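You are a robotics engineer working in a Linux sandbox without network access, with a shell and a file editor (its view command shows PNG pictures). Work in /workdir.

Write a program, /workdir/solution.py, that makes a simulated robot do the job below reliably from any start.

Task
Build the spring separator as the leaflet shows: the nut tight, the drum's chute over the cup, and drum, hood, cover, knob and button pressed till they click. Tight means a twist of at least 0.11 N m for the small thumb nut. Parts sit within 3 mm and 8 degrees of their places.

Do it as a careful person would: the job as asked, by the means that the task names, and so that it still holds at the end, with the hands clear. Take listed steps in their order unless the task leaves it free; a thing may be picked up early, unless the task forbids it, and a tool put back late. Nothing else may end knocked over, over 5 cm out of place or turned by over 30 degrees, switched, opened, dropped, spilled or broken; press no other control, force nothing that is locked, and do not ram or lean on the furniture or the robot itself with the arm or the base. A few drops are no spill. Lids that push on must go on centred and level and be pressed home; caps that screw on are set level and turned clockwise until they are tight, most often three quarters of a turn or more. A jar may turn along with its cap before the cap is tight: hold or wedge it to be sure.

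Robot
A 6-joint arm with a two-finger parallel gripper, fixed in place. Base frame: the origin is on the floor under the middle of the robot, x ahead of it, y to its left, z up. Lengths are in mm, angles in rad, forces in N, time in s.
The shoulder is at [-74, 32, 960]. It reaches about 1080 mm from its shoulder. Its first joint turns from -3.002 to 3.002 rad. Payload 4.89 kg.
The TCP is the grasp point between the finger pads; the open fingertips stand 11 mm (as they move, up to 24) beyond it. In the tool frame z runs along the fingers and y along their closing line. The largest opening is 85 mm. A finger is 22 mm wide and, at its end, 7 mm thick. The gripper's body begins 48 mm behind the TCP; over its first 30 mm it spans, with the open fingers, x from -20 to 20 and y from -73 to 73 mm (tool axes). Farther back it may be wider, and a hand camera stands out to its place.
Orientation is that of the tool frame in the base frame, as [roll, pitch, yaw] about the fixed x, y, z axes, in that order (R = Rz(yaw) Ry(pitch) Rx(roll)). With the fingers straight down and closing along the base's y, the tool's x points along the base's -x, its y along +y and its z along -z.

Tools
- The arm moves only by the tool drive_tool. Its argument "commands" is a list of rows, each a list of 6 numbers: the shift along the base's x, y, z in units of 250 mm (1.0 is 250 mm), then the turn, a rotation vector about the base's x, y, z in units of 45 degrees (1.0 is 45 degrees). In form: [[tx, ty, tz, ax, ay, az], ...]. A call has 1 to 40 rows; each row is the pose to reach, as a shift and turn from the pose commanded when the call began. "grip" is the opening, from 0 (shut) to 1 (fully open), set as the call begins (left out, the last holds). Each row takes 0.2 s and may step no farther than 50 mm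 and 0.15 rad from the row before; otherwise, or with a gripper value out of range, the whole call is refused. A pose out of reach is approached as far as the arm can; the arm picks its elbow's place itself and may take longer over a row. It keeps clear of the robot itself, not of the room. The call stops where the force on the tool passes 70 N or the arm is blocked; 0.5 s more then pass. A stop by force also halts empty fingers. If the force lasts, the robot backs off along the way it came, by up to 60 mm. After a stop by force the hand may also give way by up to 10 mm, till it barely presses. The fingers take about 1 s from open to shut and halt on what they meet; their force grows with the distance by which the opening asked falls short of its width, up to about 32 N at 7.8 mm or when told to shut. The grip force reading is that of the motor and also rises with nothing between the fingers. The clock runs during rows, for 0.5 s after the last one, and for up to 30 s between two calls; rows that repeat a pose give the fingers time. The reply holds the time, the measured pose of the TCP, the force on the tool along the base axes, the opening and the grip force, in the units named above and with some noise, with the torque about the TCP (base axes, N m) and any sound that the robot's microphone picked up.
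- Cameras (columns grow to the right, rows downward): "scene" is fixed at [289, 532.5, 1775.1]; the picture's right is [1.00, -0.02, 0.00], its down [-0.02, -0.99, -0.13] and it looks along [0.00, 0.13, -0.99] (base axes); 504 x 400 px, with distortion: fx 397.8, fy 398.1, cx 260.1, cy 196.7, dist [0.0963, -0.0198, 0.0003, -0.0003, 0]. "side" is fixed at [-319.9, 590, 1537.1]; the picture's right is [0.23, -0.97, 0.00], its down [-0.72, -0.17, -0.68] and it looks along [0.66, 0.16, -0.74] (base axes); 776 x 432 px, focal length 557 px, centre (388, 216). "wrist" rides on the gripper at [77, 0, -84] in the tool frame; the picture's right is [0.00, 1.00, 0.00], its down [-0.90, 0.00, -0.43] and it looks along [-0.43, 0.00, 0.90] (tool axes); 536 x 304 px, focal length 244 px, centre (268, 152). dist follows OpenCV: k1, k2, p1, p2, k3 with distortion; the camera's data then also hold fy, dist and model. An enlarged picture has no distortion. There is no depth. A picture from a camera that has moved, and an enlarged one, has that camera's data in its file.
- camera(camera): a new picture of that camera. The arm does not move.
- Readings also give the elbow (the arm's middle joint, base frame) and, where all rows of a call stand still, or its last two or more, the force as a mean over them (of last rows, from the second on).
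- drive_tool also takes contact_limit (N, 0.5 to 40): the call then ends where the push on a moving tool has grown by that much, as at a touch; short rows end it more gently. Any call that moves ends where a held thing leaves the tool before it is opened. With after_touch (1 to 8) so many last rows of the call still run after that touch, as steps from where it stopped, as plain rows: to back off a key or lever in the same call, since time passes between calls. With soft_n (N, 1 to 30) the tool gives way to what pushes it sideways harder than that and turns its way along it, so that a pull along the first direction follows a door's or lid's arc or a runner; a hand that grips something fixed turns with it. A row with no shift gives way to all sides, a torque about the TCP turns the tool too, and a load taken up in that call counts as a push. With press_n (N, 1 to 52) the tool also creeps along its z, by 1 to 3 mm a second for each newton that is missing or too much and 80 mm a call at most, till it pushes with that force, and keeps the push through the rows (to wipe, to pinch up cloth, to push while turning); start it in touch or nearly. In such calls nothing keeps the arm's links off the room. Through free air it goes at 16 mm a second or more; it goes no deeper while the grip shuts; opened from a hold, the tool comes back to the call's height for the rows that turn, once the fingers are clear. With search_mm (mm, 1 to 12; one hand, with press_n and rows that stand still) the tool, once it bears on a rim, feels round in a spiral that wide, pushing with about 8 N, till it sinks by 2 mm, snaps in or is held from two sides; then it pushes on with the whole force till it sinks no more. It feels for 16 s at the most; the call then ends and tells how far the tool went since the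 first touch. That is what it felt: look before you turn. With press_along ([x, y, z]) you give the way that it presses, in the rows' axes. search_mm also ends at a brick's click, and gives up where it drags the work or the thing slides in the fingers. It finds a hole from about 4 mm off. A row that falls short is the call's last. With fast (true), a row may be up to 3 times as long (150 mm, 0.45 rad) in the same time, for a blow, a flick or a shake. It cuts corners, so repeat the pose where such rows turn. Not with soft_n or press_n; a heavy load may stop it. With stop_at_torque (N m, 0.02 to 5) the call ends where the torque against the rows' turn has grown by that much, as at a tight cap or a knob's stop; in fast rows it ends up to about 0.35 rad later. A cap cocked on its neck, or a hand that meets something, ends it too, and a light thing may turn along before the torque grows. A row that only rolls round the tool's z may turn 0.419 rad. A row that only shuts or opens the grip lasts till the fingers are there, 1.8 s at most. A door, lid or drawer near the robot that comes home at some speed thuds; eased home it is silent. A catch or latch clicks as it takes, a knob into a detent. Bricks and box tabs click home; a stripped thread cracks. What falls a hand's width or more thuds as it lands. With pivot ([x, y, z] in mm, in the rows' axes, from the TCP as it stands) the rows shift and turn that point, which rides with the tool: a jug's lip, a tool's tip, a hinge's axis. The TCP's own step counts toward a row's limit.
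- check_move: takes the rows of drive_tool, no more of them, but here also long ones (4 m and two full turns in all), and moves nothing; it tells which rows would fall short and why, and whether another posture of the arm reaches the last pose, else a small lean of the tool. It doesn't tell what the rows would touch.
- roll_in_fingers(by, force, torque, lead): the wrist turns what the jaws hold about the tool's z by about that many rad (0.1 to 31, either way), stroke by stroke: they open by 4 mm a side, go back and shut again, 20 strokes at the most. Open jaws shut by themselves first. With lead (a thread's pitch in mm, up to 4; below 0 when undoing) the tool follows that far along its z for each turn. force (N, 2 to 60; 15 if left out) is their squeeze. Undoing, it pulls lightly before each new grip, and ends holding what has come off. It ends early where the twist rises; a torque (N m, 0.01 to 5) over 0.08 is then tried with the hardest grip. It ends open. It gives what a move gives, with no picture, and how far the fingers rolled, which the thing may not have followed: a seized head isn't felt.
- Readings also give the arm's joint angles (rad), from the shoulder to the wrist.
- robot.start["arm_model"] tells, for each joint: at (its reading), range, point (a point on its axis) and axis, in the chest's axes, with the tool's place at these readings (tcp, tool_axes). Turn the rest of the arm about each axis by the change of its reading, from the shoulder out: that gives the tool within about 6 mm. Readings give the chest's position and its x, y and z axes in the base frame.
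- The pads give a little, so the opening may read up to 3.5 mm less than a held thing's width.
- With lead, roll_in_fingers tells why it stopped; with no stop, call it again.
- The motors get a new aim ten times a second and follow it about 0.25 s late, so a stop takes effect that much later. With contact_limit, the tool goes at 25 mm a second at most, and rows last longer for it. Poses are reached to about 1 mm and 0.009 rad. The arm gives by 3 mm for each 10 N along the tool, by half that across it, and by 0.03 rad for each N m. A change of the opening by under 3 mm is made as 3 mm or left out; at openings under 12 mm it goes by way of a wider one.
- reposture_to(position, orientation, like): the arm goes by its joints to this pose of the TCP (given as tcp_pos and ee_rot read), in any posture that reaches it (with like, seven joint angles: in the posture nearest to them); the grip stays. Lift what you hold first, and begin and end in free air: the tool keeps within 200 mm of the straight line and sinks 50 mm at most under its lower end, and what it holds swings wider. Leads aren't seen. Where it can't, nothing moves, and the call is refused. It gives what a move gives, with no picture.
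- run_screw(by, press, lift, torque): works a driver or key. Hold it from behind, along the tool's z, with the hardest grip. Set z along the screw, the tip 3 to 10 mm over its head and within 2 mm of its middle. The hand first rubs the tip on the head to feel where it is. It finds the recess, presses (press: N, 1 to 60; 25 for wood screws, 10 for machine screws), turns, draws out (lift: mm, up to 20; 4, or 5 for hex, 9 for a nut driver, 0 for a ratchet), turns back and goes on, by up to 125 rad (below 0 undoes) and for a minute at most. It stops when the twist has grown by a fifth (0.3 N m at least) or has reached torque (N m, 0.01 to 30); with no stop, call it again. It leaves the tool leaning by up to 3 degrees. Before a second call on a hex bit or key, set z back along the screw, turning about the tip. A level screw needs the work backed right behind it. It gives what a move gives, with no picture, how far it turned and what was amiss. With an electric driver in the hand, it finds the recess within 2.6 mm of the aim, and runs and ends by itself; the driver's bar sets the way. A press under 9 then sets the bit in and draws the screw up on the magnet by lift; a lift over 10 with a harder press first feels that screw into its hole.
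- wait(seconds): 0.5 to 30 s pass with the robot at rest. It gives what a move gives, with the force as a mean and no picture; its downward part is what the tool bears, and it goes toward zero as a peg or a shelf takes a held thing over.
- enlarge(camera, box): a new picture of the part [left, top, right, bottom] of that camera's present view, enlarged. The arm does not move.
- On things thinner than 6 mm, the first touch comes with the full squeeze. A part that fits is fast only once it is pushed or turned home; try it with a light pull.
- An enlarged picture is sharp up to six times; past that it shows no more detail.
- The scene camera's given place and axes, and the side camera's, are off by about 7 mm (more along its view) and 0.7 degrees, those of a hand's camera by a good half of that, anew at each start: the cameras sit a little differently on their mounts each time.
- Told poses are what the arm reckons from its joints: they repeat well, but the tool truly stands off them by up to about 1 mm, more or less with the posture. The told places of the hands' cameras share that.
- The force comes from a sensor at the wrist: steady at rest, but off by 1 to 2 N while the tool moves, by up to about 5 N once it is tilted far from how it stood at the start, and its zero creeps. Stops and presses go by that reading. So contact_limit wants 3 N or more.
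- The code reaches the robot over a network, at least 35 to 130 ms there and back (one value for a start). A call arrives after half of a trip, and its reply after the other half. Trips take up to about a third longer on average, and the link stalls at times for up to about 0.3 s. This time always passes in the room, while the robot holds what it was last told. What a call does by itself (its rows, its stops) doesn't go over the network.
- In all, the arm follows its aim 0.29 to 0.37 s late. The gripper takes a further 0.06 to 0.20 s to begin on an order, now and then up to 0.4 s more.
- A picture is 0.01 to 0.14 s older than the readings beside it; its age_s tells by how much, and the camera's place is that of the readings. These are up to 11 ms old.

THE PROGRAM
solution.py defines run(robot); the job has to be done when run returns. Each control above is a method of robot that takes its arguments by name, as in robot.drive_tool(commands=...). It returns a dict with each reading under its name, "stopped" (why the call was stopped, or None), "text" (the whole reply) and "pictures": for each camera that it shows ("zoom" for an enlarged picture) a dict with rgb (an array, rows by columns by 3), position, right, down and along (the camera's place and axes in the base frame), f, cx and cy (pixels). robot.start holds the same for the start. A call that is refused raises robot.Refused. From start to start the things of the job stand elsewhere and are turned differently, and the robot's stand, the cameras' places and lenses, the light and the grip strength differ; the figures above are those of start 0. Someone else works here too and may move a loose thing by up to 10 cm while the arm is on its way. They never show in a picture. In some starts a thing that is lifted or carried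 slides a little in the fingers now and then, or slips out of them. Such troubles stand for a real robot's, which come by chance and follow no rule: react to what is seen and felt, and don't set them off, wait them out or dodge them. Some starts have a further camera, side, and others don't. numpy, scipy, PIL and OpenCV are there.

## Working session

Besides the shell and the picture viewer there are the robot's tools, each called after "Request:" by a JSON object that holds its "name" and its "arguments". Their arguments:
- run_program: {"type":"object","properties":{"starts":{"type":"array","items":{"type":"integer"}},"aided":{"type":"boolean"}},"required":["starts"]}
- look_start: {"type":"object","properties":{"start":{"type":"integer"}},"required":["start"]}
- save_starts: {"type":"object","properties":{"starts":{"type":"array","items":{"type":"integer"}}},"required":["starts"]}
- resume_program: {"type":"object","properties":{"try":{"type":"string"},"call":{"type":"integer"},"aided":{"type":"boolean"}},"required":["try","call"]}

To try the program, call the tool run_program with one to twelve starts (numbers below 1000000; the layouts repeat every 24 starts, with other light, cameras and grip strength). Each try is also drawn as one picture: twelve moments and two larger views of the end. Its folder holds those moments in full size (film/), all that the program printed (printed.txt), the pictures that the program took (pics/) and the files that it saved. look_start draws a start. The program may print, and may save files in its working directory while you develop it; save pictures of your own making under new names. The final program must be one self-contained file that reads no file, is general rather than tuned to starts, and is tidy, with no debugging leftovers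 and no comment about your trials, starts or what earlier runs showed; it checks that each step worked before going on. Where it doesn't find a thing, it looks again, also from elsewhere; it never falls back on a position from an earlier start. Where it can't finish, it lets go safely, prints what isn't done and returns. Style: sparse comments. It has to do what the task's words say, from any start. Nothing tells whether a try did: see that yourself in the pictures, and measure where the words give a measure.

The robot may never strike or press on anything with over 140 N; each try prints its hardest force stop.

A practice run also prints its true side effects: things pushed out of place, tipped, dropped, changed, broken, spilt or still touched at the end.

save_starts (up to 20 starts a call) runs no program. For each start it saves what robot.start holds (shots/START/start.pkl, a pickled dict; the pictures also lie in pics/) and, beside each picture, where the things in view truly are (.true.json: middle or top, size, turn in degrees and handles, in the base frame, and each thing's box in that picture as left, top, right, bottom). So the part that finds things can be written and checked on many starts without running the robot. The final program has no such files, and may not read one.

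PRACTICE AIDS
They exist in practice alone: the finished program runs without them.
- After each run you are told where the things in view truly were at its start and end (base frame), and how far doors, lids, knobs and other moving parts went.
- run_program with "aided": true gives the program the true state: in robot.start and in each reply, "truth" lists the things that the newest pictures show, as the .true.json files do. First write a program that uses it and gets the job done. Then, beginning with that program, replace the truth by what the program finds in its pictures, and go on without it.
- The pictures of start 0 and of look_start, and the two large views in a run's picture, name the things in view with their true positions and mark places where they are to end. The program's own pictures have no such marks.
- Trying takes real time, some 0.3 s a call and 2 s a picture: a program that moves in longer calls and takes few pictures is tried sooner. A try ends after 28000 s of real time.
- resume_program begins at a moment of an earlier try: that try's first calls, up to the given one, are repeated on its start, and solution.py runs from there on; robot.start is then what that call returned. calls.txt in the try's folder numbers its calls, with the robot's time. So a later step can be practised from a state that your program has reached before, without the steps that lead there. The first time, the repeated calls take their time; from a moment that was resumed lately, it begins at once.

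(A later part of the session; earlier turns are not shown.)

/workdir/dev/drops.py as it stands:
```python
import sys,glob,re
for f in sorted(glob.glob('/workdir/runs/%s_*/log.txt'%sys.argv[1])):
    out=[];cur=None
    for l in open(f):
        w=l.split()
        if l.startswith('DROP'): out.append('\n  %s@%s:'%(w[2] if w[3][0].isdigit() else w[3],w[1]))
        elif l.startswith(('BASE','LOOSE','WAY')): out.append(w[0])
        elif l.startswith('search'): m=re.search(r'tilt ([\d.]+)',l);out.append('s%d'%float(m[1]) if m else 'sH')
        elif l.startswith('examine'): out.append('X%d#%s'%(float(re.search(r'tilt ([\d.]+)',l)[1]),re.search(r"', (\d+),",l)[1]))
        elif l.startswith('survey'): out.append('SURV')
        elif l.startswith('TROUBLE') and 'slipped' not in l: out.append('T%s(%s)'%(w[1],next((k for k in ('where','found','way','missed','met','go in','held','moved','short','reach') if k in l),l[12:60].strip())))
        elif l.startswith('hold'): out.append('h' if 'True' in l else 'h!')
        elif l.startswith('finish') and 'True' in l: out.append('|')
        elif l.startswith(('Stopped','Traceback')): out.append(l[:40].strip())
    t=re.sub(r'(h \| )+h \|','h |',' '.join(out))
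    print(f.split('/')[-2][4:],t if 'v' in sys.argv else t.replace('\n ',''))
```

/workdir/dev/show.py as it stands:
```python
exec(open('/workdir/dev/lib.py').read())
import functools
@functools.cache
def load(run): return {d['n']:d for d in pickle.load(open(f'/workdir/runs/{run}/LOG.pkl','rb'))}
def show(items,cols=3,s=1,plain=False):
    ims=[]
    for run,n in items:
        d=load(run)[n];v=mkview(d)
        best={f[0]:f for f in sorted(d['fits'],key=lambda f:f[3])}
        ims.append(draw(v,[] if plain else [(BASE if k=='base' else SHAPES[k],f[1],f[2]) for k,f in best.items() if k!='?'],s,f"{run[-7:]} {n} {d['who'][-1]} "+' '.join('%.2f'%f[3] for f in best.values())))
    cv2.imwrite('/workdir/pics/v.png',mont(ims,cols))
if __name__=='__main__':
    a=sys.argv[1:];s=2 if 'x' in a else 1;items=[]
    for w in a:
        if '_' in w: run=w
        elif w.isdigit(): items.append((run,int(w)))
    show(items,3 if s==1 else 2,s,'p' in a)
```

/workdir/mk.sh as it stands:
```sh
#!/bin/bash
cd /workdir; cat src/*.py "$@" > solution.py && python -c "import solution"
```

```bash
cd /workdir && sed -n 345,364p runs/022_start2405/log.txt | cut -c1-230; python dev/show.py 022_start2405 277 282 287 x 2>&1 | tail -1
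```

```text
  #270 drive t=516 3 {} [492.2, 467.0, 859.2] F [0.6, -0.3, -0.8] M [0.05, 0.1, -0.03] w 50.8 0.1
  @271 check_base base support 1.00 [484.52 467.06 739.67] yaw -37.0 tilt 0.0
  @272 check_base cup support 1.00 [492.52 466.99 781.35] yaw 143.0 tilt 0.0
finish ('cup', True, array([ 0.42, -0.36,  0.27]), '') cpu 0.1
next_move ('drum', False, 1.4, 59.2, 'lean', 45, 45, 'q6', array([ 1.34, -1.09]), array([644.45, 327.13])) cpu 0.5
  #273 drive t=519 9 {'grip': 1.0} [517.4, 648.7, 865.0] F [2.6, 2.2, -2.3] M [-0.12, 0.43, 0.36] w 84.8 0.1
  @274 inspect drum fit 0.67 [422.11 731.15 769.71] yaw 48.7 tilt 90.0
  @274 inspect drum fit 0.67 [422.11 731.15 769.71] yaw 48.7 tilt 90.0
  @274 inspect drum support 0.76 [422.11 731.15 769.71] yaw 48.7 tilt 90.0
next_move ('drum', False, 1.4, 59.2, 'lean', 45, 45, 'q6', array([ 1.34, -1.09]), array([644.45, 327.13])) cpu 0.5
  #275 drive t=522 3 {'grip': 0.87} [484.3, 676.6, 843.2] F [3.5, 1.8, -2.5] M [-0.07, 0.53, 0.37] w 74.8 0.1
  #276 drive t=523 3 {} [484.5, 676.6, 828.1] F [3.0, 2.2, -2.4] M [-0.11, 0.46, 0.38] w 74.8 0.1
  @277 inspect drum fit 0.70 [422.24 730.77 769.66] yaw 49.0 tilt 90.0
  @277 inspect drum support 0.81 [422.24 730.77 769.66] yaw 49.0 tilt 90.0
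  #278 drive t=527 10 {'contact_limit': 7} [446.5, 709.7, 777.3] F [3.5, 2.1, -3.0] M [-0.07, 0.56, 0.4] w 74.8 0.0
  #279 drive t=529 1 {'grip': 0.0} [446.7, 709.6, 777.6] F [3.5, 2.1, -2.5] M [-0.08, 0.53, 0.4] w 59.6 40.1
  #280 drive t=530 1 {} [446.7, 710.0, 797.0] F [2.9, 2.2, -3.1] M [-0.1, 0.49, 0.34] w 59.6 39.4
  #281 drive t=537 26 {} [641.6, 319.8, 817.0] F [2.1, 0.4, -1.0] M [0.03, 0.17, 0.2] w 59.2 39.0
  @282 check_hold drum support 0.40 [644.39 329.08 786.46] yaw 140.0 tilt 0.2
  @282 check_hold drum support 0.52 [643.52 329.7  774.49] yaw 138.4 tilt 2.1
```

View /workdir/pics/v.png

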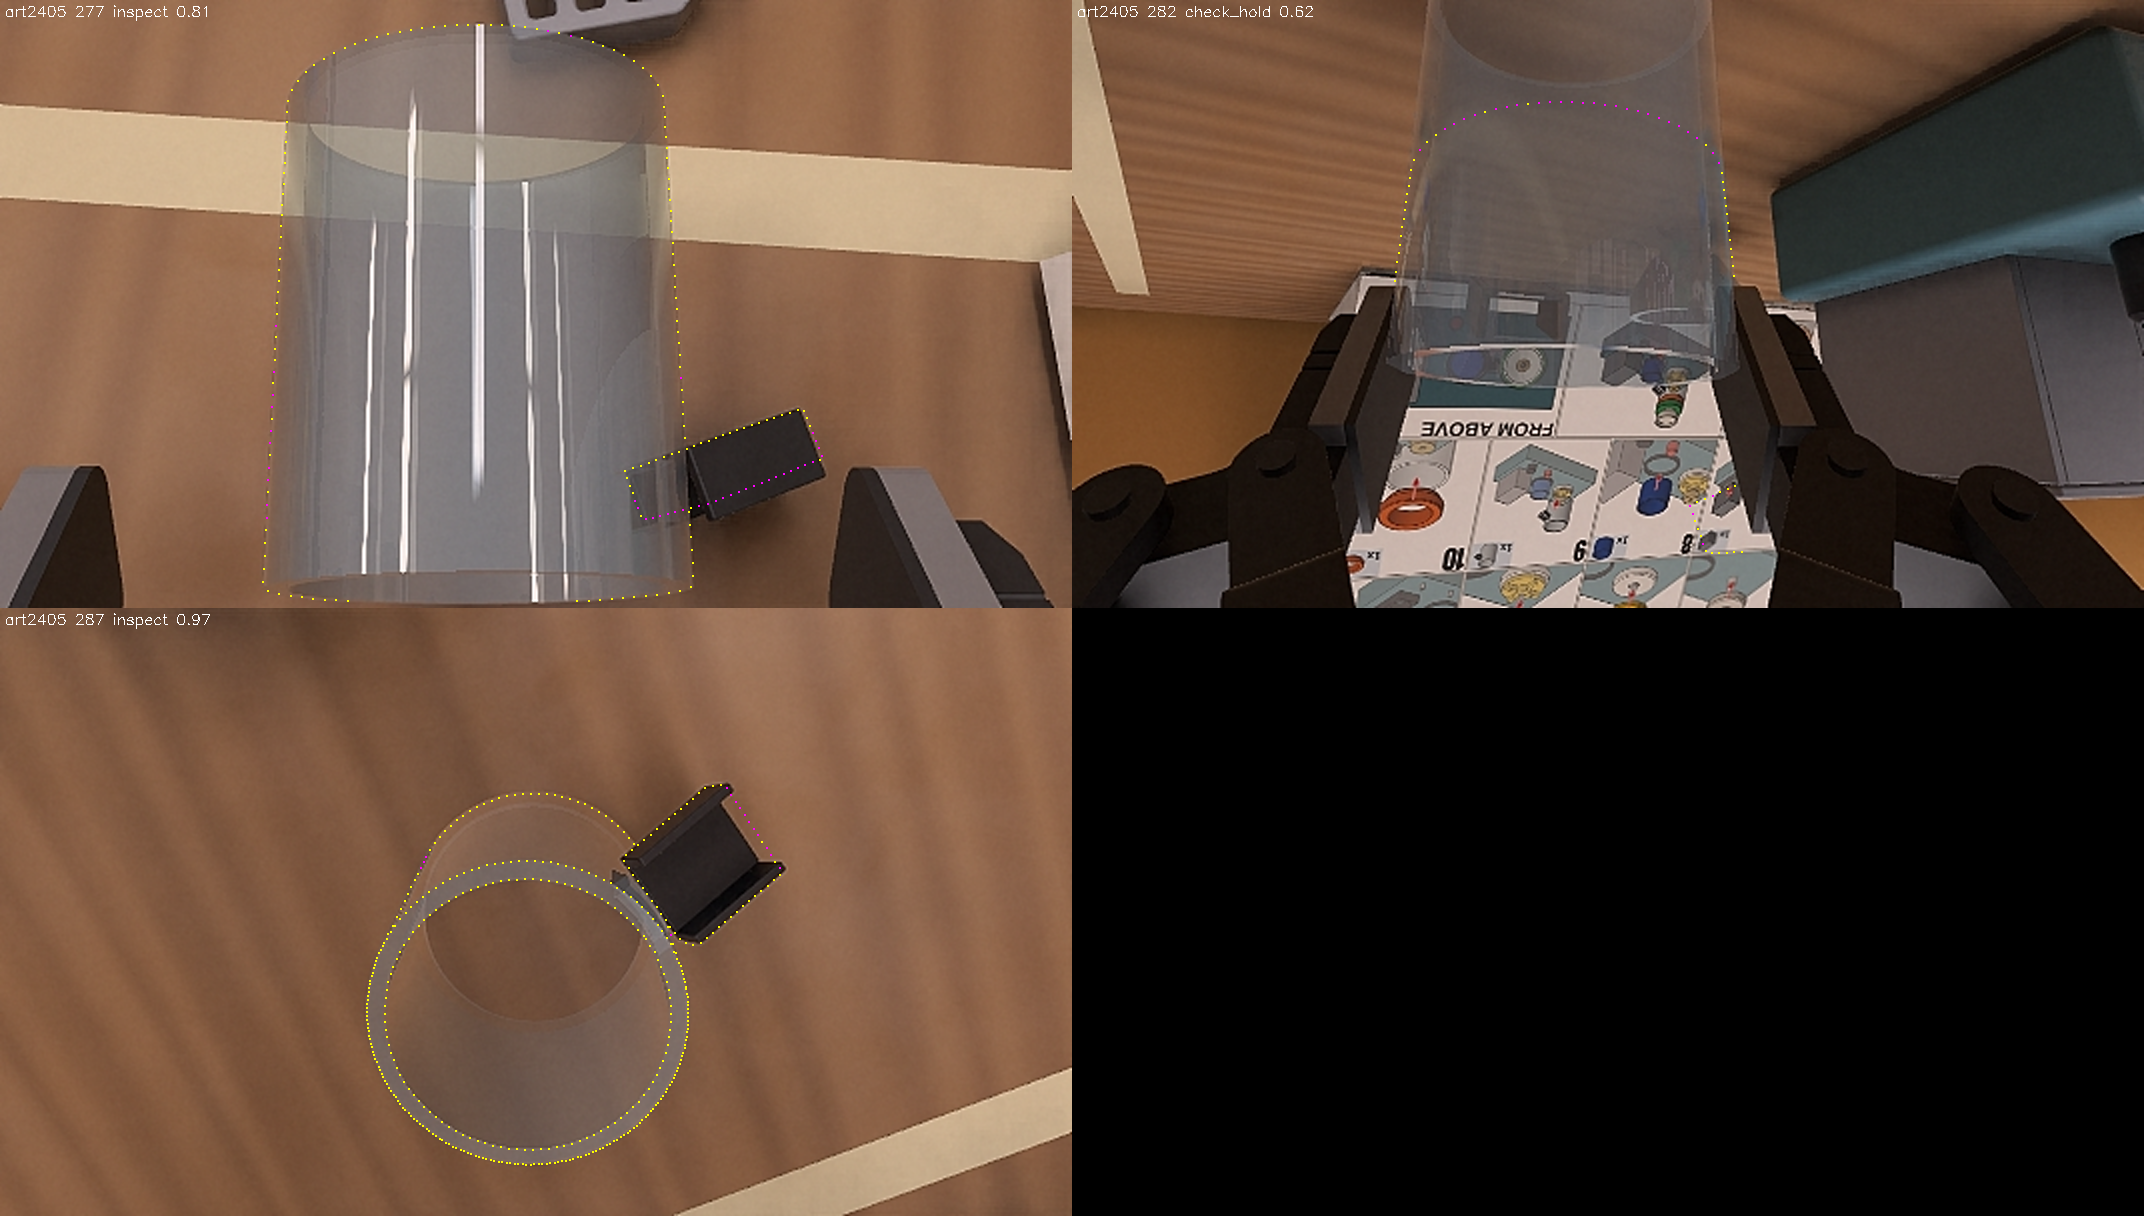

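```bash
cd /workdir && grep -h "'contact_limit': 3.5" runs/0{17,18,19,20,21,22}_*/log.txt | sed -E 's/.* t=[0-9]+ ([0-9]+) .*w [0-9.]+ [0-9.]+ *(stopped in row [0-9]+)?.*/\1 \2/' | sort | uniq -c | sort -rn | head -20; ./mk.sh dev/hook.py
```

```text
     99 7 stopped in row 5
     73 8 stopped in row 6
     35 8 stopped in row 5
     27 7 stopped in row 6
     13 8 stopped in row 7
      6 7 stopped in row 4
      2 8 stopped in row 4
      1 27 stopped in row 3
      1 12 stopped in row 3
```

Request:
{"name": "run_program", "arguments": {"starts": [2404,2412,2413,2414,2415,2416,2417,2418,2419,2420,2421,2422]}}

```text
start 2404: the program ran to its end; ended at 721 s after 405 calls; force stops 0; side effects: none; picture: runs/023_start2404/film.png
truly, at the start (base frame, mm): separator base middle [205.0, 745.0, 779.0], turned 0.0 degrees; floor disc middle [1.0, 595.0, 745.0], turned 162.0 degrees; rotor middle [85.0, 620.0, 747.0], turned 40.0 degrees; catch cup middle [399.0, 695.0, 758.0], turned -149.0 degrees; baffle ring middle [-28.0, 747.0, 749.0], turned -20.0 degrees; hopper middle [171.0, 893.0, 758.0], turned 180.0 degrees; battery middle [373.0, 796.0, 765.0], turned -163.0 degrees; battery middle [287.0, 585.0, 765.0], turned -176.0 degrees; small thumb nut middle [255.0, 648.0, 747.0], turned -81.0 degrees; separator drum middle [291.0, 863.0, 765.0], turned -19.0 degrees; drum hood middle [79.0, 866.0, 750.0], turned -102.0 degrees; battery cover middle [403.0, 878.0, 761.0], turned -121.0 degrees; speed knob middle [323.0, 638.0, 749.0], turned 61.0 degrees; run button middle [428.0, 580.0, 747.0], turned 86.0 degrees
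truly, at the end (base frame, mm): separator base middle [205.0, 745.0, 779.0], turned 0.0 degrees; floor disc middle [143.0, 750.0, 787.0], turned 123.0 degrees; rotor middle [142.0, 751.0, 799.0], turned 90.0 degrees; catch cup middle [211.0, 750.0, 800.0], turned -179.0 degrees; baffle ring middle [144.0, 750.0, 855.0], turned 23.0 degrees; hopper middle [143.0, 749.0, 883.0], turned 140.0 degrees; battery middle [283.0, 746.0, 807.0], turned -93.0 degrees; battery middle [283.0, 779.0, 807.0], turned -146.0 degrees; small thumb nut middle [143.0, 750.0, 813.0], turned -118.0 degrees; separator drum middle [155.0, 750.0, 818.0], turned -1.0 degrees; drum hood middle [143.0, 750.0, 866.0], turned -82.0 degrees; battery cover middle [283.0, 763.0, 809.0], turned 180.0 degrees; speed knob middle [283.0, 703.0, 791.0], turned 51.0 degrees; run button middle [233.0, 702.0, 790.0], turned 86.0 degrees; separator leaflet middle [190.0, 1044.0, 873.0], turned 3.0 degrees; wedge cord lock middle [-112.0, 750.0, 746.0], turned -25.0 degrees
real 1254 s, 405 calls

start 2412: the program ran to its end; ended at 718 s after 407 calls; force stops 0; side effects: none; picture: runs/023_start2412/film.png
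truly, at the start (base frame, mm): separator base middle [672.0, 453.0, 779.0], turned -45.0 degrees; floor disc middle [598.0, 311.0, 745.0], turned -103.0 degrees; rotor middle [674.0, 270.0, 747.0], turned 32.0 degrees; catch cup middle [719.0, 222.0, 758.0], turned -45.0 degrees; baffle ring middle [558.0, 645.0, 749.0], turned -37.0 degrees; hopper middle [542.0, 401.0, 758.0], turned -88.0 degrees; battery middle [737.0, 527.0, 765.0], turned -154.0 degrees; battery middle [794.0, 285.0, 765.0], turned -10.0 degrees; small thumb nut middle [459.0, 557.0, 747.0], turned 55.0 degrees; separator drum middle [661.0, 725.0, 765.0], turned 51.0 degrees; drum hood middle [476.0, 485.0, 750.0], turned 34.0 degrees; battery cover middle [868.0, 449.0, 761.0], turned 20.0 degrees; speed knob middle [842.0, 262.0, 749.0], turned 7.0 degrees; run button middle [494.0, 356.0, 747.0], turned 174.0 degrees; locating pin middle [812.0, 142.0, 764.0], turned -45.0 degrees; locating pin middle [841.0, 112.0, 764.0], turned -45.0 degrees
truly, at the end (base frame, mm): separator base middle [671.0, 453.0, 779.0], turned -45.0 degrees; floor disc middle [631.0, 500.0, 787.0], turned -137.0 degrees; rotor middle [631.0, 500.0, 799.0], turned 135.0 degrees; catch cup middle [679.0, 452.0, 800.0], turned -109.0 degrees; baffle ring middle [631.0, 500.0, 855.0], turned -72.0 degrees; hopper middle [631.0, 500.0, 883.0], turned -103.0 degrees; battery middle [750.0, 422.0, 807.0], turned -149.0 degrees; battery middle [728.0, 399.0, 807.0], turned 55.0 degrees; small thumb nut middle [631.0, 500.0, 813.0], turned -45.0 degrees; separator drum middle [639.0, 492.0, 818.0], turned -45.0 degrees; drum hood middle [631.0, 500.0, 866.0], turned 99.0 degrees; battery cover middle [739.0,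 410.0, 809.0], turned -45.0 degrees; speed knob middle [697.0, 368.0, 791.0], turned 53.0 degrees; run button middle [661.0, 403.0, 790.0], turned 159.0 degrees; wedge cord lock middle [451.0, 680.0, 746.0], turned -70.0 degrees; ladder lock middle [547.0, 777.0, 745.0], turned -30.0 degrees
real 1241 s, 407 calls

start 2413: the program ran to its end; ended at 692 s after 391 calls; force stops 0; side effects: none; picture: runs/023_start2413/film.png
truly, at the start (base frame, mm): separator base middle [268.0, 716.0, 779.0], turned -7.0 degrees; floor disc middle [126.0, 592.0, 745.0], turned 82.0 degrees; rotor middle [200.0, 601.0, 747.0], turned -5.0 degrees; catch cup middle [497.0, 633.0, 758.0], turned -110.0 degrees; baffle ring middle [100.0, 687.0, 749.0], turned -88.0 degrees; hopper middle [293.0, 883.0, 758.0], turned 124.0 degrees; battery middle [433.0, 736.0, 765.0], turned 174.0 degrees; battery middle [485.0, 737.0, 765.0], turned -155.0 degrees; small thumb nut middle [22.0, 579.0, 747.0], turned 76.0 degrees; separator drum middle [62.0, 801.0, 765.0], turned 44.0 degrees; drum hood middle [15.0, 649.0, 750.0], turned -89.0 degrees; battery cover middle [529.0, 882.0, 761.0], turned -111.0 degrees; speed knob middle [351.0, 583.0, 749.0], turned -68.0 degrees; run button middle [435.0, 589.0, 747.0], turned -99.0 degrees; triangle ring middle [-63.0, 612.0, 745.0], turned 20.0 degrees; round ring middle [-118.0, 680.0, 745.0], turned 0.0 degrees
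truly, at the end (base frame, mm): separator base middle [268.0, 715.0, 779.0], turned -7.0 degrees; floor disc middle [208.0, 727.0, 787.0], turned 35.0 degrees; rotor middle [208.0, 728.0, 799.0], turned -7.0 degrees; catch cup middle [275.0, 719.0, 800.0], turned -147.0 degrees; baffle ring middle [208.0, 728.0, 855.0], turned 5.0 degrees; hopper middle [207.0, 727.0, 883.0], turned 117.0 degrees; battery middle [346.0, 708.0, 807.0], turned -113.0 degrees; battery middle [350.0, 740.0, 807.0], turned -72.0 degrees; small thumb nut middle [207.0, 728.0, 813.0], turned 13.0 degrees; separator drum middle [219.0, 726.0, 818.0], turned -8.0 degrees; drum hood middle [207.0, 728.0, 866.0], turned -66.0 degrees; battery cover middle [348.0, 724.0, 809.0], turned -7.0 degrees; speed knob middle [340.0, 664.0, 791.0], turned -76.0 degrees; run button middle [291.0, 669.0, 790.0], turned -57.0 degrees; wedge cord lock middle [-62.0, 750.0, 746.0], turned -25.0 degrees; triangle ring middle [-63.0, 612.0, 745.0], turned 20.0 degrees
real 1264 s, 391 calls

start 2414: the program ran to its end; ended at 706 s after 400 calls; force stops 0; side effects: none; picture: runs/023_start2414/film.png
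truly, at the start (base frame, mm): separator base middle [305.0, 695.0, 779.0], turned 0.0 degrees; floor disc middle [185.0, 570.0, 745.0], turned -105.0 degrees; rotor middle [258.0, 549.0, 747.0], turned 1.0 degrees; catch cup middle [530.0, 578.0, 758.0], turned -93.0 degrees; baffle ring middle [94.0, 673.0, 749.0], turned -106.0 degrees; hopper middle [276.0, 805.0, 758.0], turned -22.0 degrees; battery middle [542.0, 653.0, 765.0], turned 109.0 degrees; battery middle [476.0, 649.0, 765.0], turned -54.0 degrees; small thumb nut middle [381.0, 821.0, 747.0], turned 0.0 degrees; separator drum middle [77.0, 899.0, 765.0], turned 4.0 degrees; drum hood middle [95.0, 559.0, 750.0], turned 7.0 degrees; battery cover middle [346.0, 525.0, 761.0], turned -73.0 degrees; speed knob middle [364.0, 600.0, 749.0], turned 70.0 degrees; run button middle [175.0, 511.0, 747.0], turned 150.0 degrees; triangle ring middle [-13.0, 562.0, 745.0], turned 20.0 degrees; round ring middle [-68.0, 630.0, 745.0], turned 0.0 degrees
truly, at the end (base frame, mm): separator base middle [305.0, 695.0, 779.0], turned 0.0 degrees; floor disc middle [244.0, 700.0, 787.0], turned -115.0 degrees; rotor middle [244.0, 700.0, 799.0], turned 90.0 degrees; catch cup middle [312.0, 699.0, 800.0], turned -124.0 degrees; baffle ring middle [244.0, 700.0, 855.0], turned -66.0 degrees; hopper middle [243.0, 699.0, 883.0], turned -72.0 degrees; battery middle [383.0, 696.0, 807.0], turned 118.0 degrees; battery middle [384.0, 729.0, 807.0], turned 36.0 degrees; small thumb nut middle [243.0, 700.0, 813.0], turned -24.0 degrees; separator drum middle [255.0, 700.0, 818.0], turned 1.0 degrees; drum hood middle [243.0, 700.0, 866.0], turned 15.0 degrees; battery cover middle [383.0, 712.0, 809.0], turned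 180.0 degrees; speed knob middle [383.0, 652.0, 791.0], turned 60.0 degrees; run button middle [333.0, 651.0, 790.0], turned 140.0 degrees; separator leaflet middle [377.0, 966.0, 873.0], turned -4.0 degrees; wedge cord lock middle [-12.0, 700.0, 746.0], turned -25.0 degrees
real 1257 s, 400 calls

start 2415: the program ran to its end; ended at 648 s after 367 calls; force stops 0; side effects: none; picture: runs/023_start2415/film.png
truly, at the start (base frame, mm): separator base middle [746.0, 3.0, 779.0], turned -101.0 degrees; floor disc middle [583.0, 133.0, 745.0], turned -95.0 degrees; rotor middle [619.0, 9.0, 747.0], turned -57.0 degrees; catch cup middle [601.0, -144.0, 758.0], turned 152.0 degrees; baffle ring middle [709.0, 198.0, 749.0], turned -74.0 degrees; hopper middle [877.0, 31.0, 758.0], turned -121.0 degrees; battery middle [859.0, -230.0, 765.0], turned -6.0 degrees; battery middle [909.0, -177.0, 765.0], turned -136.0 degrees; small thumb nut middle [803.0, 172.0, 747.0], turned 120.0 degrees; separator drum middle [900.0, 157.0, 765.0], turned -7.0 degrees; drum hood middle [584.0, 211.0, 750.0], turned -92.0 degrees; battery cover middle [779.0, -234.0, 761.0], turned 0.0 degrees; speed knob middle [796.0, -165.0, 749.0], turned 162.0 degrees; run button middle [630.0, -55.0, 747.0], turned 49.0 degrees; locating pin middle [624.0, -324.0, 764.0], turned -90.0 degrees; punch middle [666.0, -324.0, 767.0], turned -90.0 degrees
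truly, at the end (base frame, mm): separator base middle [746.0, 3.0, 779.0], turned -101.0 degrees; floor disc middle [763.0, 63.0, 787.0], turned 4.0 degrees; rotor middle [763.0, 63.0, 799.0], turned -101.0 degrees; catch cup middle [750.0, -4.0, 800.0], turned -169.0 degrees; baffle ring middle [763.0, 63.0, 855.0], turned -25.0 degrees; hopper middle [762.0, 63.0, 883.0], turned -162.0 degrees; battery middle [732.0, -73.0, 807.0], turned -17.0 degrees; battery middle [765.0, -80.0, 807.0], turned -167.0 degrees; small thumb nut middle [763.0, 63.0, 813.0], turned 133.0 degrees; separator drum middle [761.0, 51.0, 818.0], turned -101.0 degrees; drum hood middle [763.0, 63.0, 866.0], turned -92.0 degrees; battery cover middle [749.0, -77.0, 809.0], turned -101.0 degrees; speed knob middle [690.0, -66.0, 791.0], turned -119.0 degrees; run button middle [699.0, -16.0, 790.0], turned 59.0 degrees; wedge cord lock middle [750.0, 312.0, 746.0], turned -115.0 degrees; separator leaflet middle [1070.0, -34.0, 873.0], turned -94.0 degrees
real 1207 s, 367 calls

start 2416: the program ran to its end; ended at 1008 s after 507 calls; force stops 0; side effects: sep drum on the floor; picture: runs/023_start2416/film.png
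truly, at the start (base frame, mm): separator base middle [528.0, -470.0, 779.0], turned -134.0 degrees; floor disc middle [496.0, -272.0, 745.0], turned 94.0 degrees; rotor middle [437.0, -410.0, 747.0], turned 130.0 degrees; catch cup middle [361.0, -469.0, 758.0], turned 84.0 degrees; baffle ring middle [655.0, -257.0, 749.0], turned -137.0 degrees; hopper middle [791.0, -427.0, 758.0], turned 24.0 degrees; battery middle [494.0, -698.0, 765.0], turned 171.0 degrees; battery middle [402.0, -323.0, 765.0], turned -135.0 degrees; small thumb nut middle [214.0, -520.0, 747.0], turned 44.0 degrees; separator drum middle [719.0, -354.0, 765.0], turned 48.0 degrees; drum hood middle [591.0, -192.0, 750.0], turned -91.0 degrees; battery cover middle [579.0, -600.0, 761.0], turned 145.0 degrees; speed knob middle [674.0, -512.0, 749.0], turned 164.0 degrees; run button middle [370.0, -655.0, 747.0], turned 112.0 degrees; punch middle [242.0, -629.0, 767.0], turned -135.0 degrees; locating pin middle [212.0, -600.0, 764.0], turned -135.0 degrees
truly, at the end (base frame, mm): separator base middle [528.0, -470.0, 779.0], turned -134.0 degrees; floor disc middle [574.0, -429.0, 787.0], turned 10.0 degrees; rotor middle [574.0, -429.0, 799.0], turned 136.0 degrees; catch cup middle [527.0, -478.0, 800.0], turned 130.0 degrees; baffle ring middle [655.0, -257.0, 749.0], turned -137.0 degrees; hopper middle [791.0, -427.0, 758.0], turned 24.0 degrees; battery middle [476.0, -528.0, 807.0], turned -153.0 degrees; battery middle [500.0, -550.0, 807.0], turned -129.0 degrees; small thumb nut middle [574.0, -429.0, 813.0], turned 14.0 degrees; separator drum middle [156.0, -261.0, 25.0], turned 79.0 degrees; drum hood middle [591.0, -192.0, 750.0], turned -91.0 degrees; battery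 cover middle [487.0, -539.0, 809.0], turned 46.0 degrees; speed knob middle [444.0, -498.0, 791.0], turned 170.0 degrees; run button middle [477.0, -461.0, 790.0], turned -161.0 degrees; punch middle [242.0, -629.0, 767.0], turned -135.0 degrees; locating pin middle [212.0, -600.0, 764.0], turned -135.0 degrees
Stopped: the drum was not found. Not done: drum, ring, hood, hopper.
real 1642 s, 507 calls

start 2417: the program ran to its end; ended at 623 s after 362 calls; force stops 0; side effects: none; picture: runs/023_start2417/film.png
truly, at the start (base frame, mm): separator base middle [629.0, 342.0, 779.0], turned -50.0 degrees; floor disc middle [423.0, 398.0, 745.0], turned -48.0 degrees; rotor middle [443.0, 307.0, 747.0], turned -13.0 degrees; catch cup middle [677.0, 154.0, 758.0], turned 112.0 degrees; baffle ring middle [450.0, 499.0, 749.0], turned -64.0 degrees; hopper middle [672.0, 489.0, 758.0], turned 171.0 degrees; battery middle [785.0, 260.0, 765.0], turned 63.0 degrees; battery middle [724.0, 197.0, 765.0], turned 28.0 degrees; small thumb nut middle [486.0, 250.0, 747.0], turned 91.0 degrees; separator drum middle [527.0, 571.0, 776.0], turned -80.0 degrees; drum hood middle [337.0, 460.0, 750.0], turned -36.0 degrees; battery cover middle [781.0, 376.0, 761.0], turned -154.0 degrees; speed knob middle [706.0, 414.0, 749.0], turned -118.0 degrees; run button middle [373.0, 352.0, 747.0], turned -122.0 degrees; triangle ring middle [282.0, 512.0, 745.0], turned -25.0 degrees; round ring middle [291.0, 600.0, 745.0], turned -45.0 degrees
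truly, at the end (base frame, mm): separator base middle [629.0, 342.0, 779.0], turned -50.0 degrees; floor disc middle [594.0, 393.0, 787.0], turned -118.0 degrees; rotor middle [594.0, 393.0, 799.0], turned -50.0 degrees; catch cup middle [636.0, 341.0, 800.0], turned 111.0 degrees; baffle ring middle [593.0, 393.0, 855.0], turned -64.0 degrees; hopper middle [592.0, 393.0, 883.0], turned -169.0 degrees; battery middle [680.0, 283.0, 807.0], turned 123.0 degrees; battery middle [704.0, 304.0, 807.0], turned 38.0 degrees; small thumb nut middle [593.0, 393.0, 813.0], turned 43.0 degrees; separator drum middle [600.0, 384.0, 818.0], turned -51.0 degrees; drum hood middle [593.0, 393.0, 866.0], turned 4.0 degrees; battery cover middle [693.0, 294.0, 809.0], turned -50.0 degrees; speed knob middle [647.0, 255.0, 791.0], turned -98.0 degrees; run button middle [614.0, 293.0, 790.0], turned -142.0 degrees; separator leaflet middle [850.0, 537.0, 873.0], turned -48.0 degrees; wedge cord lock middle [380.0, 609.0, 746.0], turned -70.0 degrees
real 1135 s, 362 calls

start 2418: the program ran to its end; ended at 814 s after 477 calls; force stops 0; side effects: none; picture: runs/023_start2418/film.png
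truly, at the start (base frame, mm): separator base middle [389.0, 594.0, 779.0], turned -45.0 degrees; floor disc middle [219.0, 590.0, 745.0], turned -47.0 degrees; rotor middle [449.0, 429.0, 747.0], turned -151.0 degrees; catch cup middle [593.0, 499.0, 758.0], turned 57.0 degrees; baffle ring middle [288.0, 495.0, 749.0], turned -138.0 degrees; hopper middle [486.0, 724.0, 758.0], turned -102.0 degrees; battery middle [546.0, 424.0, 765.0], turned 145.0 degrees; battery middle [351.0, 463.0, 765.0], turned -66.0 degrees; small thumb nut middle [598.0, 582.0, 747.0], turned -110.0 degrees; separator drum middle [268.0, 795.0, 765.0], turned 45.0 degrees; drum hood middle [385.0, 385.0, 750.0], turned 138.0 degrees; battery cover middle [477.0, 344.0, 761.0], turned -58.0 degrees; speed knob middle [700.0, 581.0, 749.0], turned -82.0 degrees; run button middle [495.0, 482.0, 747.0], turned 0.0 degrees; wedge cord lock middle [168.0, 822.0, 746.0], turned -70.0 degrees
truly, at the end (base frame, mm): separator base middle [389.0, 594.0, 779.0], turned -45.0 degrees; floor disc middle [349.0, 641.0, 787.0], turned -92.0 degrees; rotor middle [349.0, 642.0, 799.0], turned -135.0 degrees; catch cup middle [396.0, 593.0, 800.0], turned 143.0 degrees; baffle ring middle [348.0, 642.0, 855.0], turned -143.0 degrees; hopper middle [348.0, 642.0, 883.0], turned -127.0 degrees; battery middle [468.0, 563.0, 807.0], turned 154.0 degrees; battery middle [445.0, 539.0, 807.0], turned -11.0 degrees; small thumb nut middle [348.0, 641.0, 813.0], turned -93.0 degrees; separator drum middle [357.0, 633.0, 818.0], turned -45.0 degrees; drum hood middle [348.0, 641.0, 866.0], turned -157.0 degrees; battery cover middle [457.0, 552.0, 809.0], turned -45.0 degrees; speed knob middle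 [414.0, 509.0, 791.0], turned -117.0 degrees; run button middle [378.0, 544.0, 790.0], turned -75.0 degrees; separator leaflet middle [606.0, 840.0, 873.0], turned -44.0 degrees; wedge cord lock middle [150.0, 837.0, 746.0], turned -50.0 degrees
real 1343 s, 477 calls

start 2419: the program ran to its end; ended at 722 s after 399 calls; force stops 0; side effects: none; picture: runs/023_start2419/film.png
truly, at the start (base frame, mm): separator base middle [305.0, 695.0, 779.0], turned 0.0 degrees; floor disc middle [213.0, 580.0, 745.0], turned -2.0 degrees; rotor middle [300.0, 551.0, 747.0], turned -100.0 degrees; catch cup middle [481.0, 640.0, 758.0], turned 96.0 degrees; baffle ring middle [104.0, 681.0, 749.0], turned 2.0 degrees; hopper middle [240.0, 807.0, 758.0], turned 109.0 degrees; battery middle [450.0, 538.0, 765.0], turned -79.0 degrees; battery middle [513.0, 558.0, 765.0], turned -121.0 degrees; small thumb nut middle [569.0, 526.0, 747.0], turned -147.0 degrees; separator drum middle [80.0, 771.0, 765.0], turned -4.0 degrees; drum hood middle [70.0, 592.0, 750.0], turned -80.0 degrees; battery cover middle [482.0, 776.0, 761.0], turned 19.0 degrees; speed knob middle [399.0, 808.0, 749.0], turned 116.0 degrees; run button middle [184.0, 525.0, 747.0], turned -43.0 degrees; triangle ring middle [-13.0, 562.0, 745.0], turned 20.0 degrees
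truly, at the end (base frame, mm): separator base middle [305.0, 695.0, 779.0], turned 0.0 degrees; floor disc middle [243.0, 700.0, 787.0], turned -82.0 degrees; rotor middle [243.0, 701.0, 799.0], turned -90.0 degrees; catch cup middle [310.0, 700.0, 800.0], turned 86.0 degrees; baffle ring middle [242.0, 701.0, 855.0], turned 52.0 degrees; hopper middle [243.0, 700.0, 883.0], turned 118.0 degrees; battery middle [383.0, 697.0, 807.0], turned -60.0 degrees; battery middle [383.0, 729.0, 807.0], turned -45.0 degrees; small thumb nut middle [243.0, 700.0, 813.0], turned 148.0 degrees; separator drum middle [255.0, 700.0, 818.0], turned 0.0 degrees; drum hood middle [243.0, 700.0, 866.0], turned -28.0 degrees; battery cover middle [383.0, 713.0, 809.0], turned 180.0 degrees; speed knob middle [383.0, 653.0, 791.0], turned 76.0 degrees; run button middle [333.0, 652.0, 790.0], turned -53.0 degrees; separator leaflet middle [260.0, 1003.0, 873.0], turned 9.0 degrees; wedge cord lock middle [-12.0, 700.0, 746.0], turned -25.0 degrees
real 1227 s, 399 calls

start 2420: the program ran to its end; ended at 699 s after 396 calls; force stops 0; side effects: none; picture: runs/023_start2420/film.png
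truly, at the start (base frame, mm): separator base middle [305.0, 745.0, 779.0], turned 0.0 degrees; floor disc middle [201.0, 863.0, 745.0], turned 112.0 degrees; rotor middle [69.0, 650.0, 747.0], turned -17.0 degrees; catch cup middle [550.0, 603.0, 758.0], turned 17.0 degrees; baffle ring middle [342.0, 584.0, 749.0], turned 46.0 degrees; hopper middle [494.0, 897.0, 758.0], turned 147.0 degrees; battery middle [459.0, 692.0, 765.0], turned -25.0 degrees; battery middle [468.0, 570.0, 765.0], turned -135.0 degrees; small thumb nut middle [355.0, 838.0, 747.0], turned -3.0 degrees; separator drum middle [82.0, 812.0, 765.0], turned -172.0 degrees; drum hood middle [196.0, 609.0, 750.0], turned -8.0 degrees; battery cover middle [496.0, 798.0, 761.0], turned -13.0 degrees; speed knob middle [552.0, 691.0, 749.0], turned -74.0 degrees; run button middle [125.0, 656.0, 747.0], turned -155.0 degrees; triangle ring middle [-13.0, 612.0, 745.0], turned 20.0 degrees; round ring middle [-68.0, 680.0, 745.0], turned 0.0 degrees
truly, at the end (base frame, mm): separator base middle [305.0, 745.0, 779.0], turned 0.0 degrees; floor disc middle [243.0, 750.0, 787.0], turned 63.0 degrees; rotor middle [243.0, 750.0, 799.0], turned -90.0 degrees; catch cup middle [311.0, 750.0, 800.0], turned -32.0 degrees; baffle ring middle [243.0, 750.0, 855.0], turned 56.0 degrees; hopper middle [243.0, 750.0, 883.0], turned 137.0 degrees; battery middle [383.0, 779.0, 807.0], turned 65.0 degrees; battery middle [383.0, 746.0, 807.0], turned -105.0 degrees; small thumb nut middle [243.0, 750.0, 813.0], turned -35.0 degrees; separator drum middle [255.0, 750.0, 818.0], turned 0.0 degrees; drum hood middle [243.0, 750.0, 866.0], turned 12.0 degrees; battery cover middle [383.0, 763.0, 809.0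], turned 0.0 degrees; speed knob middle [383.0, 703.0, 791.0], turned -84.0 degrees; run button middle [333.0, 702.0, 790.0], turned -165.0 degrees; separator leaflet middle [221.0, 1053.0, 873.0], turned 1.0 degrees; wedge cord lock middle [-12.0, 750.0, 746.0], turned -25.0 degrees
real 1216 s, 396 calls

start 2421: the program ran to its end; ended at 716 s after 409 calls; force stops 0; side effects: none; picture: runs/023_start2421/film.png
truly, at the start (base frame, mm): separator base middle [205.0, 795.0, 779.0], turned 0.0 degrees; floor disc middle [173.0, 910.0, 745.0], turned 40.0 degrees; rotor middle [383.0, 635.0, 747.0], turned -16.0 degrees; catch cup middle [405.0, 739.0, 758.0], turned -147.0 degrees; baffle ring middle [11.0, 745.0, 749.0], turned 8.0 degrees; hopper middle [274.0, 952.0, 758.0], turned 94.0 degrees; battery middle [444.0, 627.0, 765.0], turned -55.0 degrees; battery middle [101.0, 904.0, 765.0], turned 111.0 degrees; small thumb nut middle [230.0, 697.0, 747.0], turned 96.0 degrees; separator drum middle [-28.0, 862.0, 765.0], turned -178.0 degrees; drum hood middle [52.0, 655.0, 750.0], turned 80.0 degrees; battery cover middle [404.0, 912.0, 761.0], turned 177.0 degrees; speed knob middle [285.0, 644.0, 749.0], turned -174.0 degrees; run button middle [159.0, 654.0, 747.0], turned 38.0 degrees; triangle ring middle [-113.0, 662.0, 745.0], turned 20.0 degrees; round ring middle [-168.0, 730.0, 745.0], turned 0.0 degrees
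truly, at the end (base frame, mm): separator base middle [205.0, 795.0, 779.0], turned 0.0 degrees; floor disc middle [143.0, 800.0, 787.0], turned -60.0 degrees; rotor middle [143.0, 801.0, 799.0], turned 90.0 degrees; catch cup middle [211.0, 800.0, 800.0], turned -177.0 degrees; baffle ring middle [143.0, 800.0, 855.0], turned -53.0 degrees; hopper middle [143.0, 799.0, 883.0], turned 114.0 degrees; battery middle [283.0, 797.0, 807.0], turned -45.0 degrees; battery middle [283.0, 829.0, 807.0], turned 111.0 degrees; small thumb nut middle [143.0, 800.0, 813.0], turned 50.0 degrees; separator drum middle [155.0, 800.0, 818.0], turned 0.0 degrees; drum hood middle [143.0, 800.0, 866.0], turned 10.0 degrees; battery cover middle [283.0, 813.0, 809.0], turned 180.0 degrees; speed knob middle [283.0, 753.0, 791.0], turned -174.0 degrees; run button middle [233.0, 752.0, 790.0], turned 78.0 degrees; wedge cord lock middle [-112.0, 800.0, 746.0], turned -25.0 degrees; separator leaflet middle [144.0, 1128.0, 873.0], turned 9.0 degrees
real 1234 s, 409 calls

start 2422: the program ran to its end; ended at 672 s after 404 calls; force stops 0; side effects: none; picture: runs/023_start2422/film.png
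truly, at the start (base frame, mm): separator base middle [648.0, 395.0, 779.0], turned -57.0 degrees; floor disc middle [428.0, 398.0, 745.0], turned -46.0 degrees; rotor middle [545.0, 307.0, 747.0], turned 56.0 degrees; catch cup middle [686.0, 129.0, 758.0], turned -112.0 degrees; baffle ring middle [512.0, 544.0, 749.0], turned -59.0 degrees; hopper middle [619.0, 600.0, 758.0], turned -134.0 degrees; battery middle [475.0, 465.0, 765.0], turned -98.0 degrees; battery middle [790.0, 315.0, 765.0], turned -140.0 degrees; small thumb nut middle [665.0, 200.0, 747.0], turned 115.0 degrees; separator drum middle [583.0, 680.0, 765.0], turned -137.0 degrees; drum hood middle [365.0, 466.0, 750.0], turned -118.0 degrees; battery cover middle [767.0, 475.0, 761.0], turned -174.0 degrees; speed knob middle [873.0, 334.0, 749.0], turned 110.0 degrees; run button middle [728.0, 243.0, 747.0], turned -154.0 degrees; triangle ring middle [317.0, 547.0, 745.0], turned -25.0 degrees
truly, at the end (base frame, mm): separator base middle [646.0, 394.0, 779.0], turned -56.0 degrees; floor disc middle [616.0, 448.0, 787.0], turned -142.0 degrees; rotor middle [616.0, 448.0, 799.0], turned 34.0 degrees; catch cup middle [654.0, 392.0, 800.0], turned -58.0 degrees; baffle ring middle [616.0, 449.0, 855.0], turned 175.0 degrees; hopper middle [616.0, 449.0, 883.0], turned -160.0 degrees; battery middle [692.0, 331.0, 807.0], turned -94.0 degrees; battery middle [718.0, 349.0, 807.0], turned -76.0 degrees; small thumb nut middle [616.0, 449.0, 813.0], turned 175.0 degrees; separator drum middle [622.0, 439.0, 818.0], turned -57.0 degrees; drum hood middle [616.0, 449.0, 866.0], turned 166.0 degrees; battery cover middle [705.0, 340.0, 809.0], turned 124.0 degrees; speed knob middle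 [655.0, 306.0, 791.0], turned 132.0 degrees; run button middle [627.0, 347.0, 790.0], turned -79.0 degrees; separator leaflet middle [909.0, 604.0, 873.0], turned -53.0 degrees; wedge cord lock middle [416.0, 645.0, 746.0], turned -70.0 degrees
real 1202 s, 404 calls
```

```bash
cd /workdir && python dev/drops.py 023 | cut -c1-200; n=$(grep -n "TROUBLE" runs/023_start2416/log.txt | grep drum | head -1 | cut -d: -f1); sed -n "$((n-16)),$((n+4))p" runs/023_start2416/log.txt | cut -c1-330; echo; grep -n "next_move ('drum\|TROUBLE\|^search\|^examine\|hold drum" runs/023_start2418/log.txt | cut -c1-200
```

```text
start2404 SURV h | h h h | h h h | T327(where) s0 h |
start2412 SURV h | h h h | h h h | T379(where) s0 h |
start2413 SURV h | h h h | h h |
start2414 SURV h | T192(where) s90 h h | T274(where) s90 h h |
start2415 SURV h | h h | h h |
start2416 SURV h | h SURV s90 T233(met) h h h h | SURV s0 X140#372 T372(where) s0 T375(where) s0 T392(where) s0 X83#406 T413(where) T419(found) s0 X83#432 T432(where) SURV s0 X62#460 T460(where) s0 T4
start2417 SURV h | h h h |
start2418 SURV s0 h | s0 h | s0 h | h h | h SURV s90 h h h h |
start2419 SURV h | T90(where) s0 h | h h h | h h | s0 h |
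start2420 SURV h | h h | h h h | h h |
start2421 SURV h | T70(where) s0 h | h h h | h h h |
start2422 SURV h | T170(where) s0 h | h h h | h h |
finish ('cup', True, array([ 0.17, -0.2 ,  0.1 ]), '') cpu 0.1
next_move ('drum', False, 2.2, 59.2, 'lean', 0, 0, 'q6', array([ 0.05, -0.6 ]), array([ 302.04, -485.82])) cpu 0.6
  #329 drive t=656 9 {'grip': 1.0} [723.2, -372.2, 906.6] F [-0.6, 0.2, 0.5] M [-0.04, -0.1, -0.01] w 85.1 0.1
  @330 inspect drum fit 0.78 [ 684.73 -338.55  768.27] yaw 48.2 tilt 90.0
  @330 inspect drum fit 0.78 [ 684.73 -338.55  768.27] yaw 48.2 tilt 90.0
  @330 inspect drum support 0.83 [ 684.73 -338.55  768.27] yaw 48.2 tilt 90.0
next_move ('drum', False, 2.2, 59.2, 'lean', 0, 0, 'q6', array([ 0.04, -0.6 ]), array([ 301.97, -485.9 ])) cpu 0.7
  #331 drive t=659 3 {'grip': 0.87} [702.7, -355.3, 847.4] F [0.4, -0.1, 0.8] M [0.01, 0.05, 0.01] w 74.0 0.0
  #332 drive t=660 3 {} [703.5, -354.9, 832.4] F [-0.3, -0.2, 0.2] M [0.02, -0.04, 0.0] w 74.0 0.0
  @333 inspect drum fit 0.69 [ 685.28 -338.35  768.87] yaw 48.0 tilt 90.0
  @333 inspect drum support 0.73 [ 685.28 -338.35  768.87] yaw 48.0 tilt 90.0
  #334 drive t=664 8 {'contact_limit': 7} [703.5, -355.3, 779.1] F [-0.2, 0.1, 0.5] M [-0.02, -0.03, 0.03] w 74.0 0.1
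  #335 drive t=666 1 {'grip': 0.0} [703.5, -355.3, 779.3] F [-0.1, 0.4, 0.5] M [-0.07, -0.01, 0.02] w 59.2 33.6
  #336 drive t=667 1 {} [703.6, -355.2, 799.7] F [-0.1, 0.0, 0.0] M [0.01, -0.01, 0.0] w 59.2 33.0
  #337 drive t=671 18 {} [320.7, -502.6, 823.8] F [0.2, 0.1, 0.0] M [-0.03, 0.03, 0.01] w 32.6 1.2 stopped in row 18: the held thing left the tool; the commanded pose is now the measured one
  #338 wait t=673 0 {'seconds': 1.0} [320.7, -502.6, 824.0] F [-0.1, 0.5, 0.5] M [-0.08, -0.02, 0.01] w 0.0 26.0 heard: thud
TROUBLE 338 drum the drum slipped in the fingers
  #339 drive t=674 4 {} [320.8, -502.5, 894.1] F [0.1, -0.7, 0.0] M [0.1, 0.0, -0.01] w 0.0 26.1
  #340 drive t=676 4 {'grip': 1.0} [308.0, -499.3, 978.9] F [-0.1, 0.1, 0.1] M [-0.04, -0.03, -0.01] w 85.1 0.0
  #345 drive t=688 7 {} [123.3, -465.7, 1038.5] F [-0.3, 0.2, 0.5] M [-0.03, -0.03, 0.0] w 85.1 0.1
  @347 scene_base base support 0.99 [ 527.25 -469.84  741.24] yaw -133.6 tilt 0.0

42:TROUBLE 32 disc the disc slipped in the fingers
45:search ('disc', '[243.01 603.86 738.9 ] yaw 0.0 tilt 0.0') cpu 0.6
90:TROUBLE 69 rotor the rotor slipped in the fingers
93:search ('rotor', '[445.08 456.66 739.01] yaw 23.6 tilt 0.0') cpu 2.4
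176:TROUBLE 130 rear battery the rear battery slipped in the fingers
179:search ('rear battery', '[545.27 423.88 739.03] yaw 0.0 tilt 0.0') cpu 6.9
390:next_move ('drum', False, 1.8, 59.2, 'lean', 45, 45, 'q6', array([1.8 , 0.62]), array([208.59, 714.01])) cpu 0.2
396:next_move ('drum', False, 1.8, 59.2, 'lean', 45, 45, 'q6', array([1.8 , 0.62]), array([208.59, 714.01])) cpu 0.3
405:  @308 check_hold drum support 0.91 [207.9  714.33 783.74] yaw 99.8 tilt 0.5
406:hold drum True shift [ 0.13 -0.06 -0.03] turn [0.03 0.12 0.13]
412:next_move ('drum', True, 0.6, 59.2, 'lean', 0, 0, 'q6', array([-1.06,  1.24]), array([348.11, 641.24])) cpu 0.1
417:next_move ('drum', True, 0.6, 59.2, 'lean', 0, 0, 'q6', array([-1.07,  1.24]), array([348.11, 641.24])) cpu 0.1
427:TROUBLE 323 drum the drum slipped in the fingers
437:search ('drum', '[172.6  813.84 768.57] yaw 136.4 tilt 90.0') cpu 67.9
438:next_move ('drum', False, 1.3, 59.2, 'lean', 0, 0, 'q6', array([ 0.45, -1.03]), array([210.41, 653.77])) cpu 0.7
444:next_move ('drum', False, 1.3, 59.2, 'lean', 0, 0, 'q6', array([ 0.47, -1.01]), array([209.69, 653.25])) cpu 0.7
453:  @351 check_hold drum support 0.82 [210.05 653.09 813.25] yaw -145.3 tilt 90.3
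454:  @351 check_hold drum support 0.83 [210.12 652.96 813.54] yaw -145.3 tilt 90.2
455:  @351 check_hold drum support 0.56 [210.02 653.05 808.77] yaw -144.0 tilt 86.0
456:  @351 check_hold drum support 0.60 [209.81 653.06 816.29] yaw -146.8 tilt 93.7
457:  @351 check_hold drum support 0.45 [209.64 653.35 799.7 ] yaw -142.1 tilt 79.5
458:  @351 check_hold drum support 0.57 [210.14 652.85 824.2 ] yaw -148.9 tilt 101.0
459:  @351 check_hold drum support 0.37 [211.1  651.66 795.69] yaw -139.6 tilt 72.2
460:  @351 check_hold drum support 0.39 [210.48 652.69 832.13] yaw -151.2 tilt 109.4
461:hold drum True shift [ 0.24 -0.01 -0.24] turn [0.   0.25 0.13]
467:next_move ('drum', False, 1.2, 59.2, 'lean', 45, 45, 'q6', array([-0.64,  0.59]), array([229.02, 722.72])) cpu 0.4
473:next_move ('drum', False, 1.2, 59.2, 'lean', 45, 45, 'q6', array([-0.64,  0.59]), array([229.02, 722.72])) cpu 0.4
482:  @366 check_hold drum support 0.89 [228.99 722.89 783.83] yaw 99.6 tilt 0.4
483:hold drum True shift [ 0.41 -0.    0.04] turn [0.03 0.12 0.36]
489:next_move ('drum', True, 0.6, 59.2, 'lean', 0, 0, 'q6', array([-0.59,  1.73]), array([348.66, 630.05])) cpu 0.2
495:next_move ('drum', True, 0.6, 59.2, 'lean', 0, 0, 'q6', array([-0.59,  1.73]), array([348.66, 630.05])) cpu 0.2
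504:  @381 check_hold drum support 0.90 [357.01 621.73 848.28] yaw -45.0 tilt 0.4
505:hold drum True shift [ 0.37 -0.06  0.09] turn [-0.    0.14  0.04]
515:  @385 check_hold drum support 0.93 [357.54 631.65 847.96] yaw -44.7 tilt 0.5
516:hold drum True shift [0.03 0.   0.  ] turn [0.02 0.05 0.05]
```

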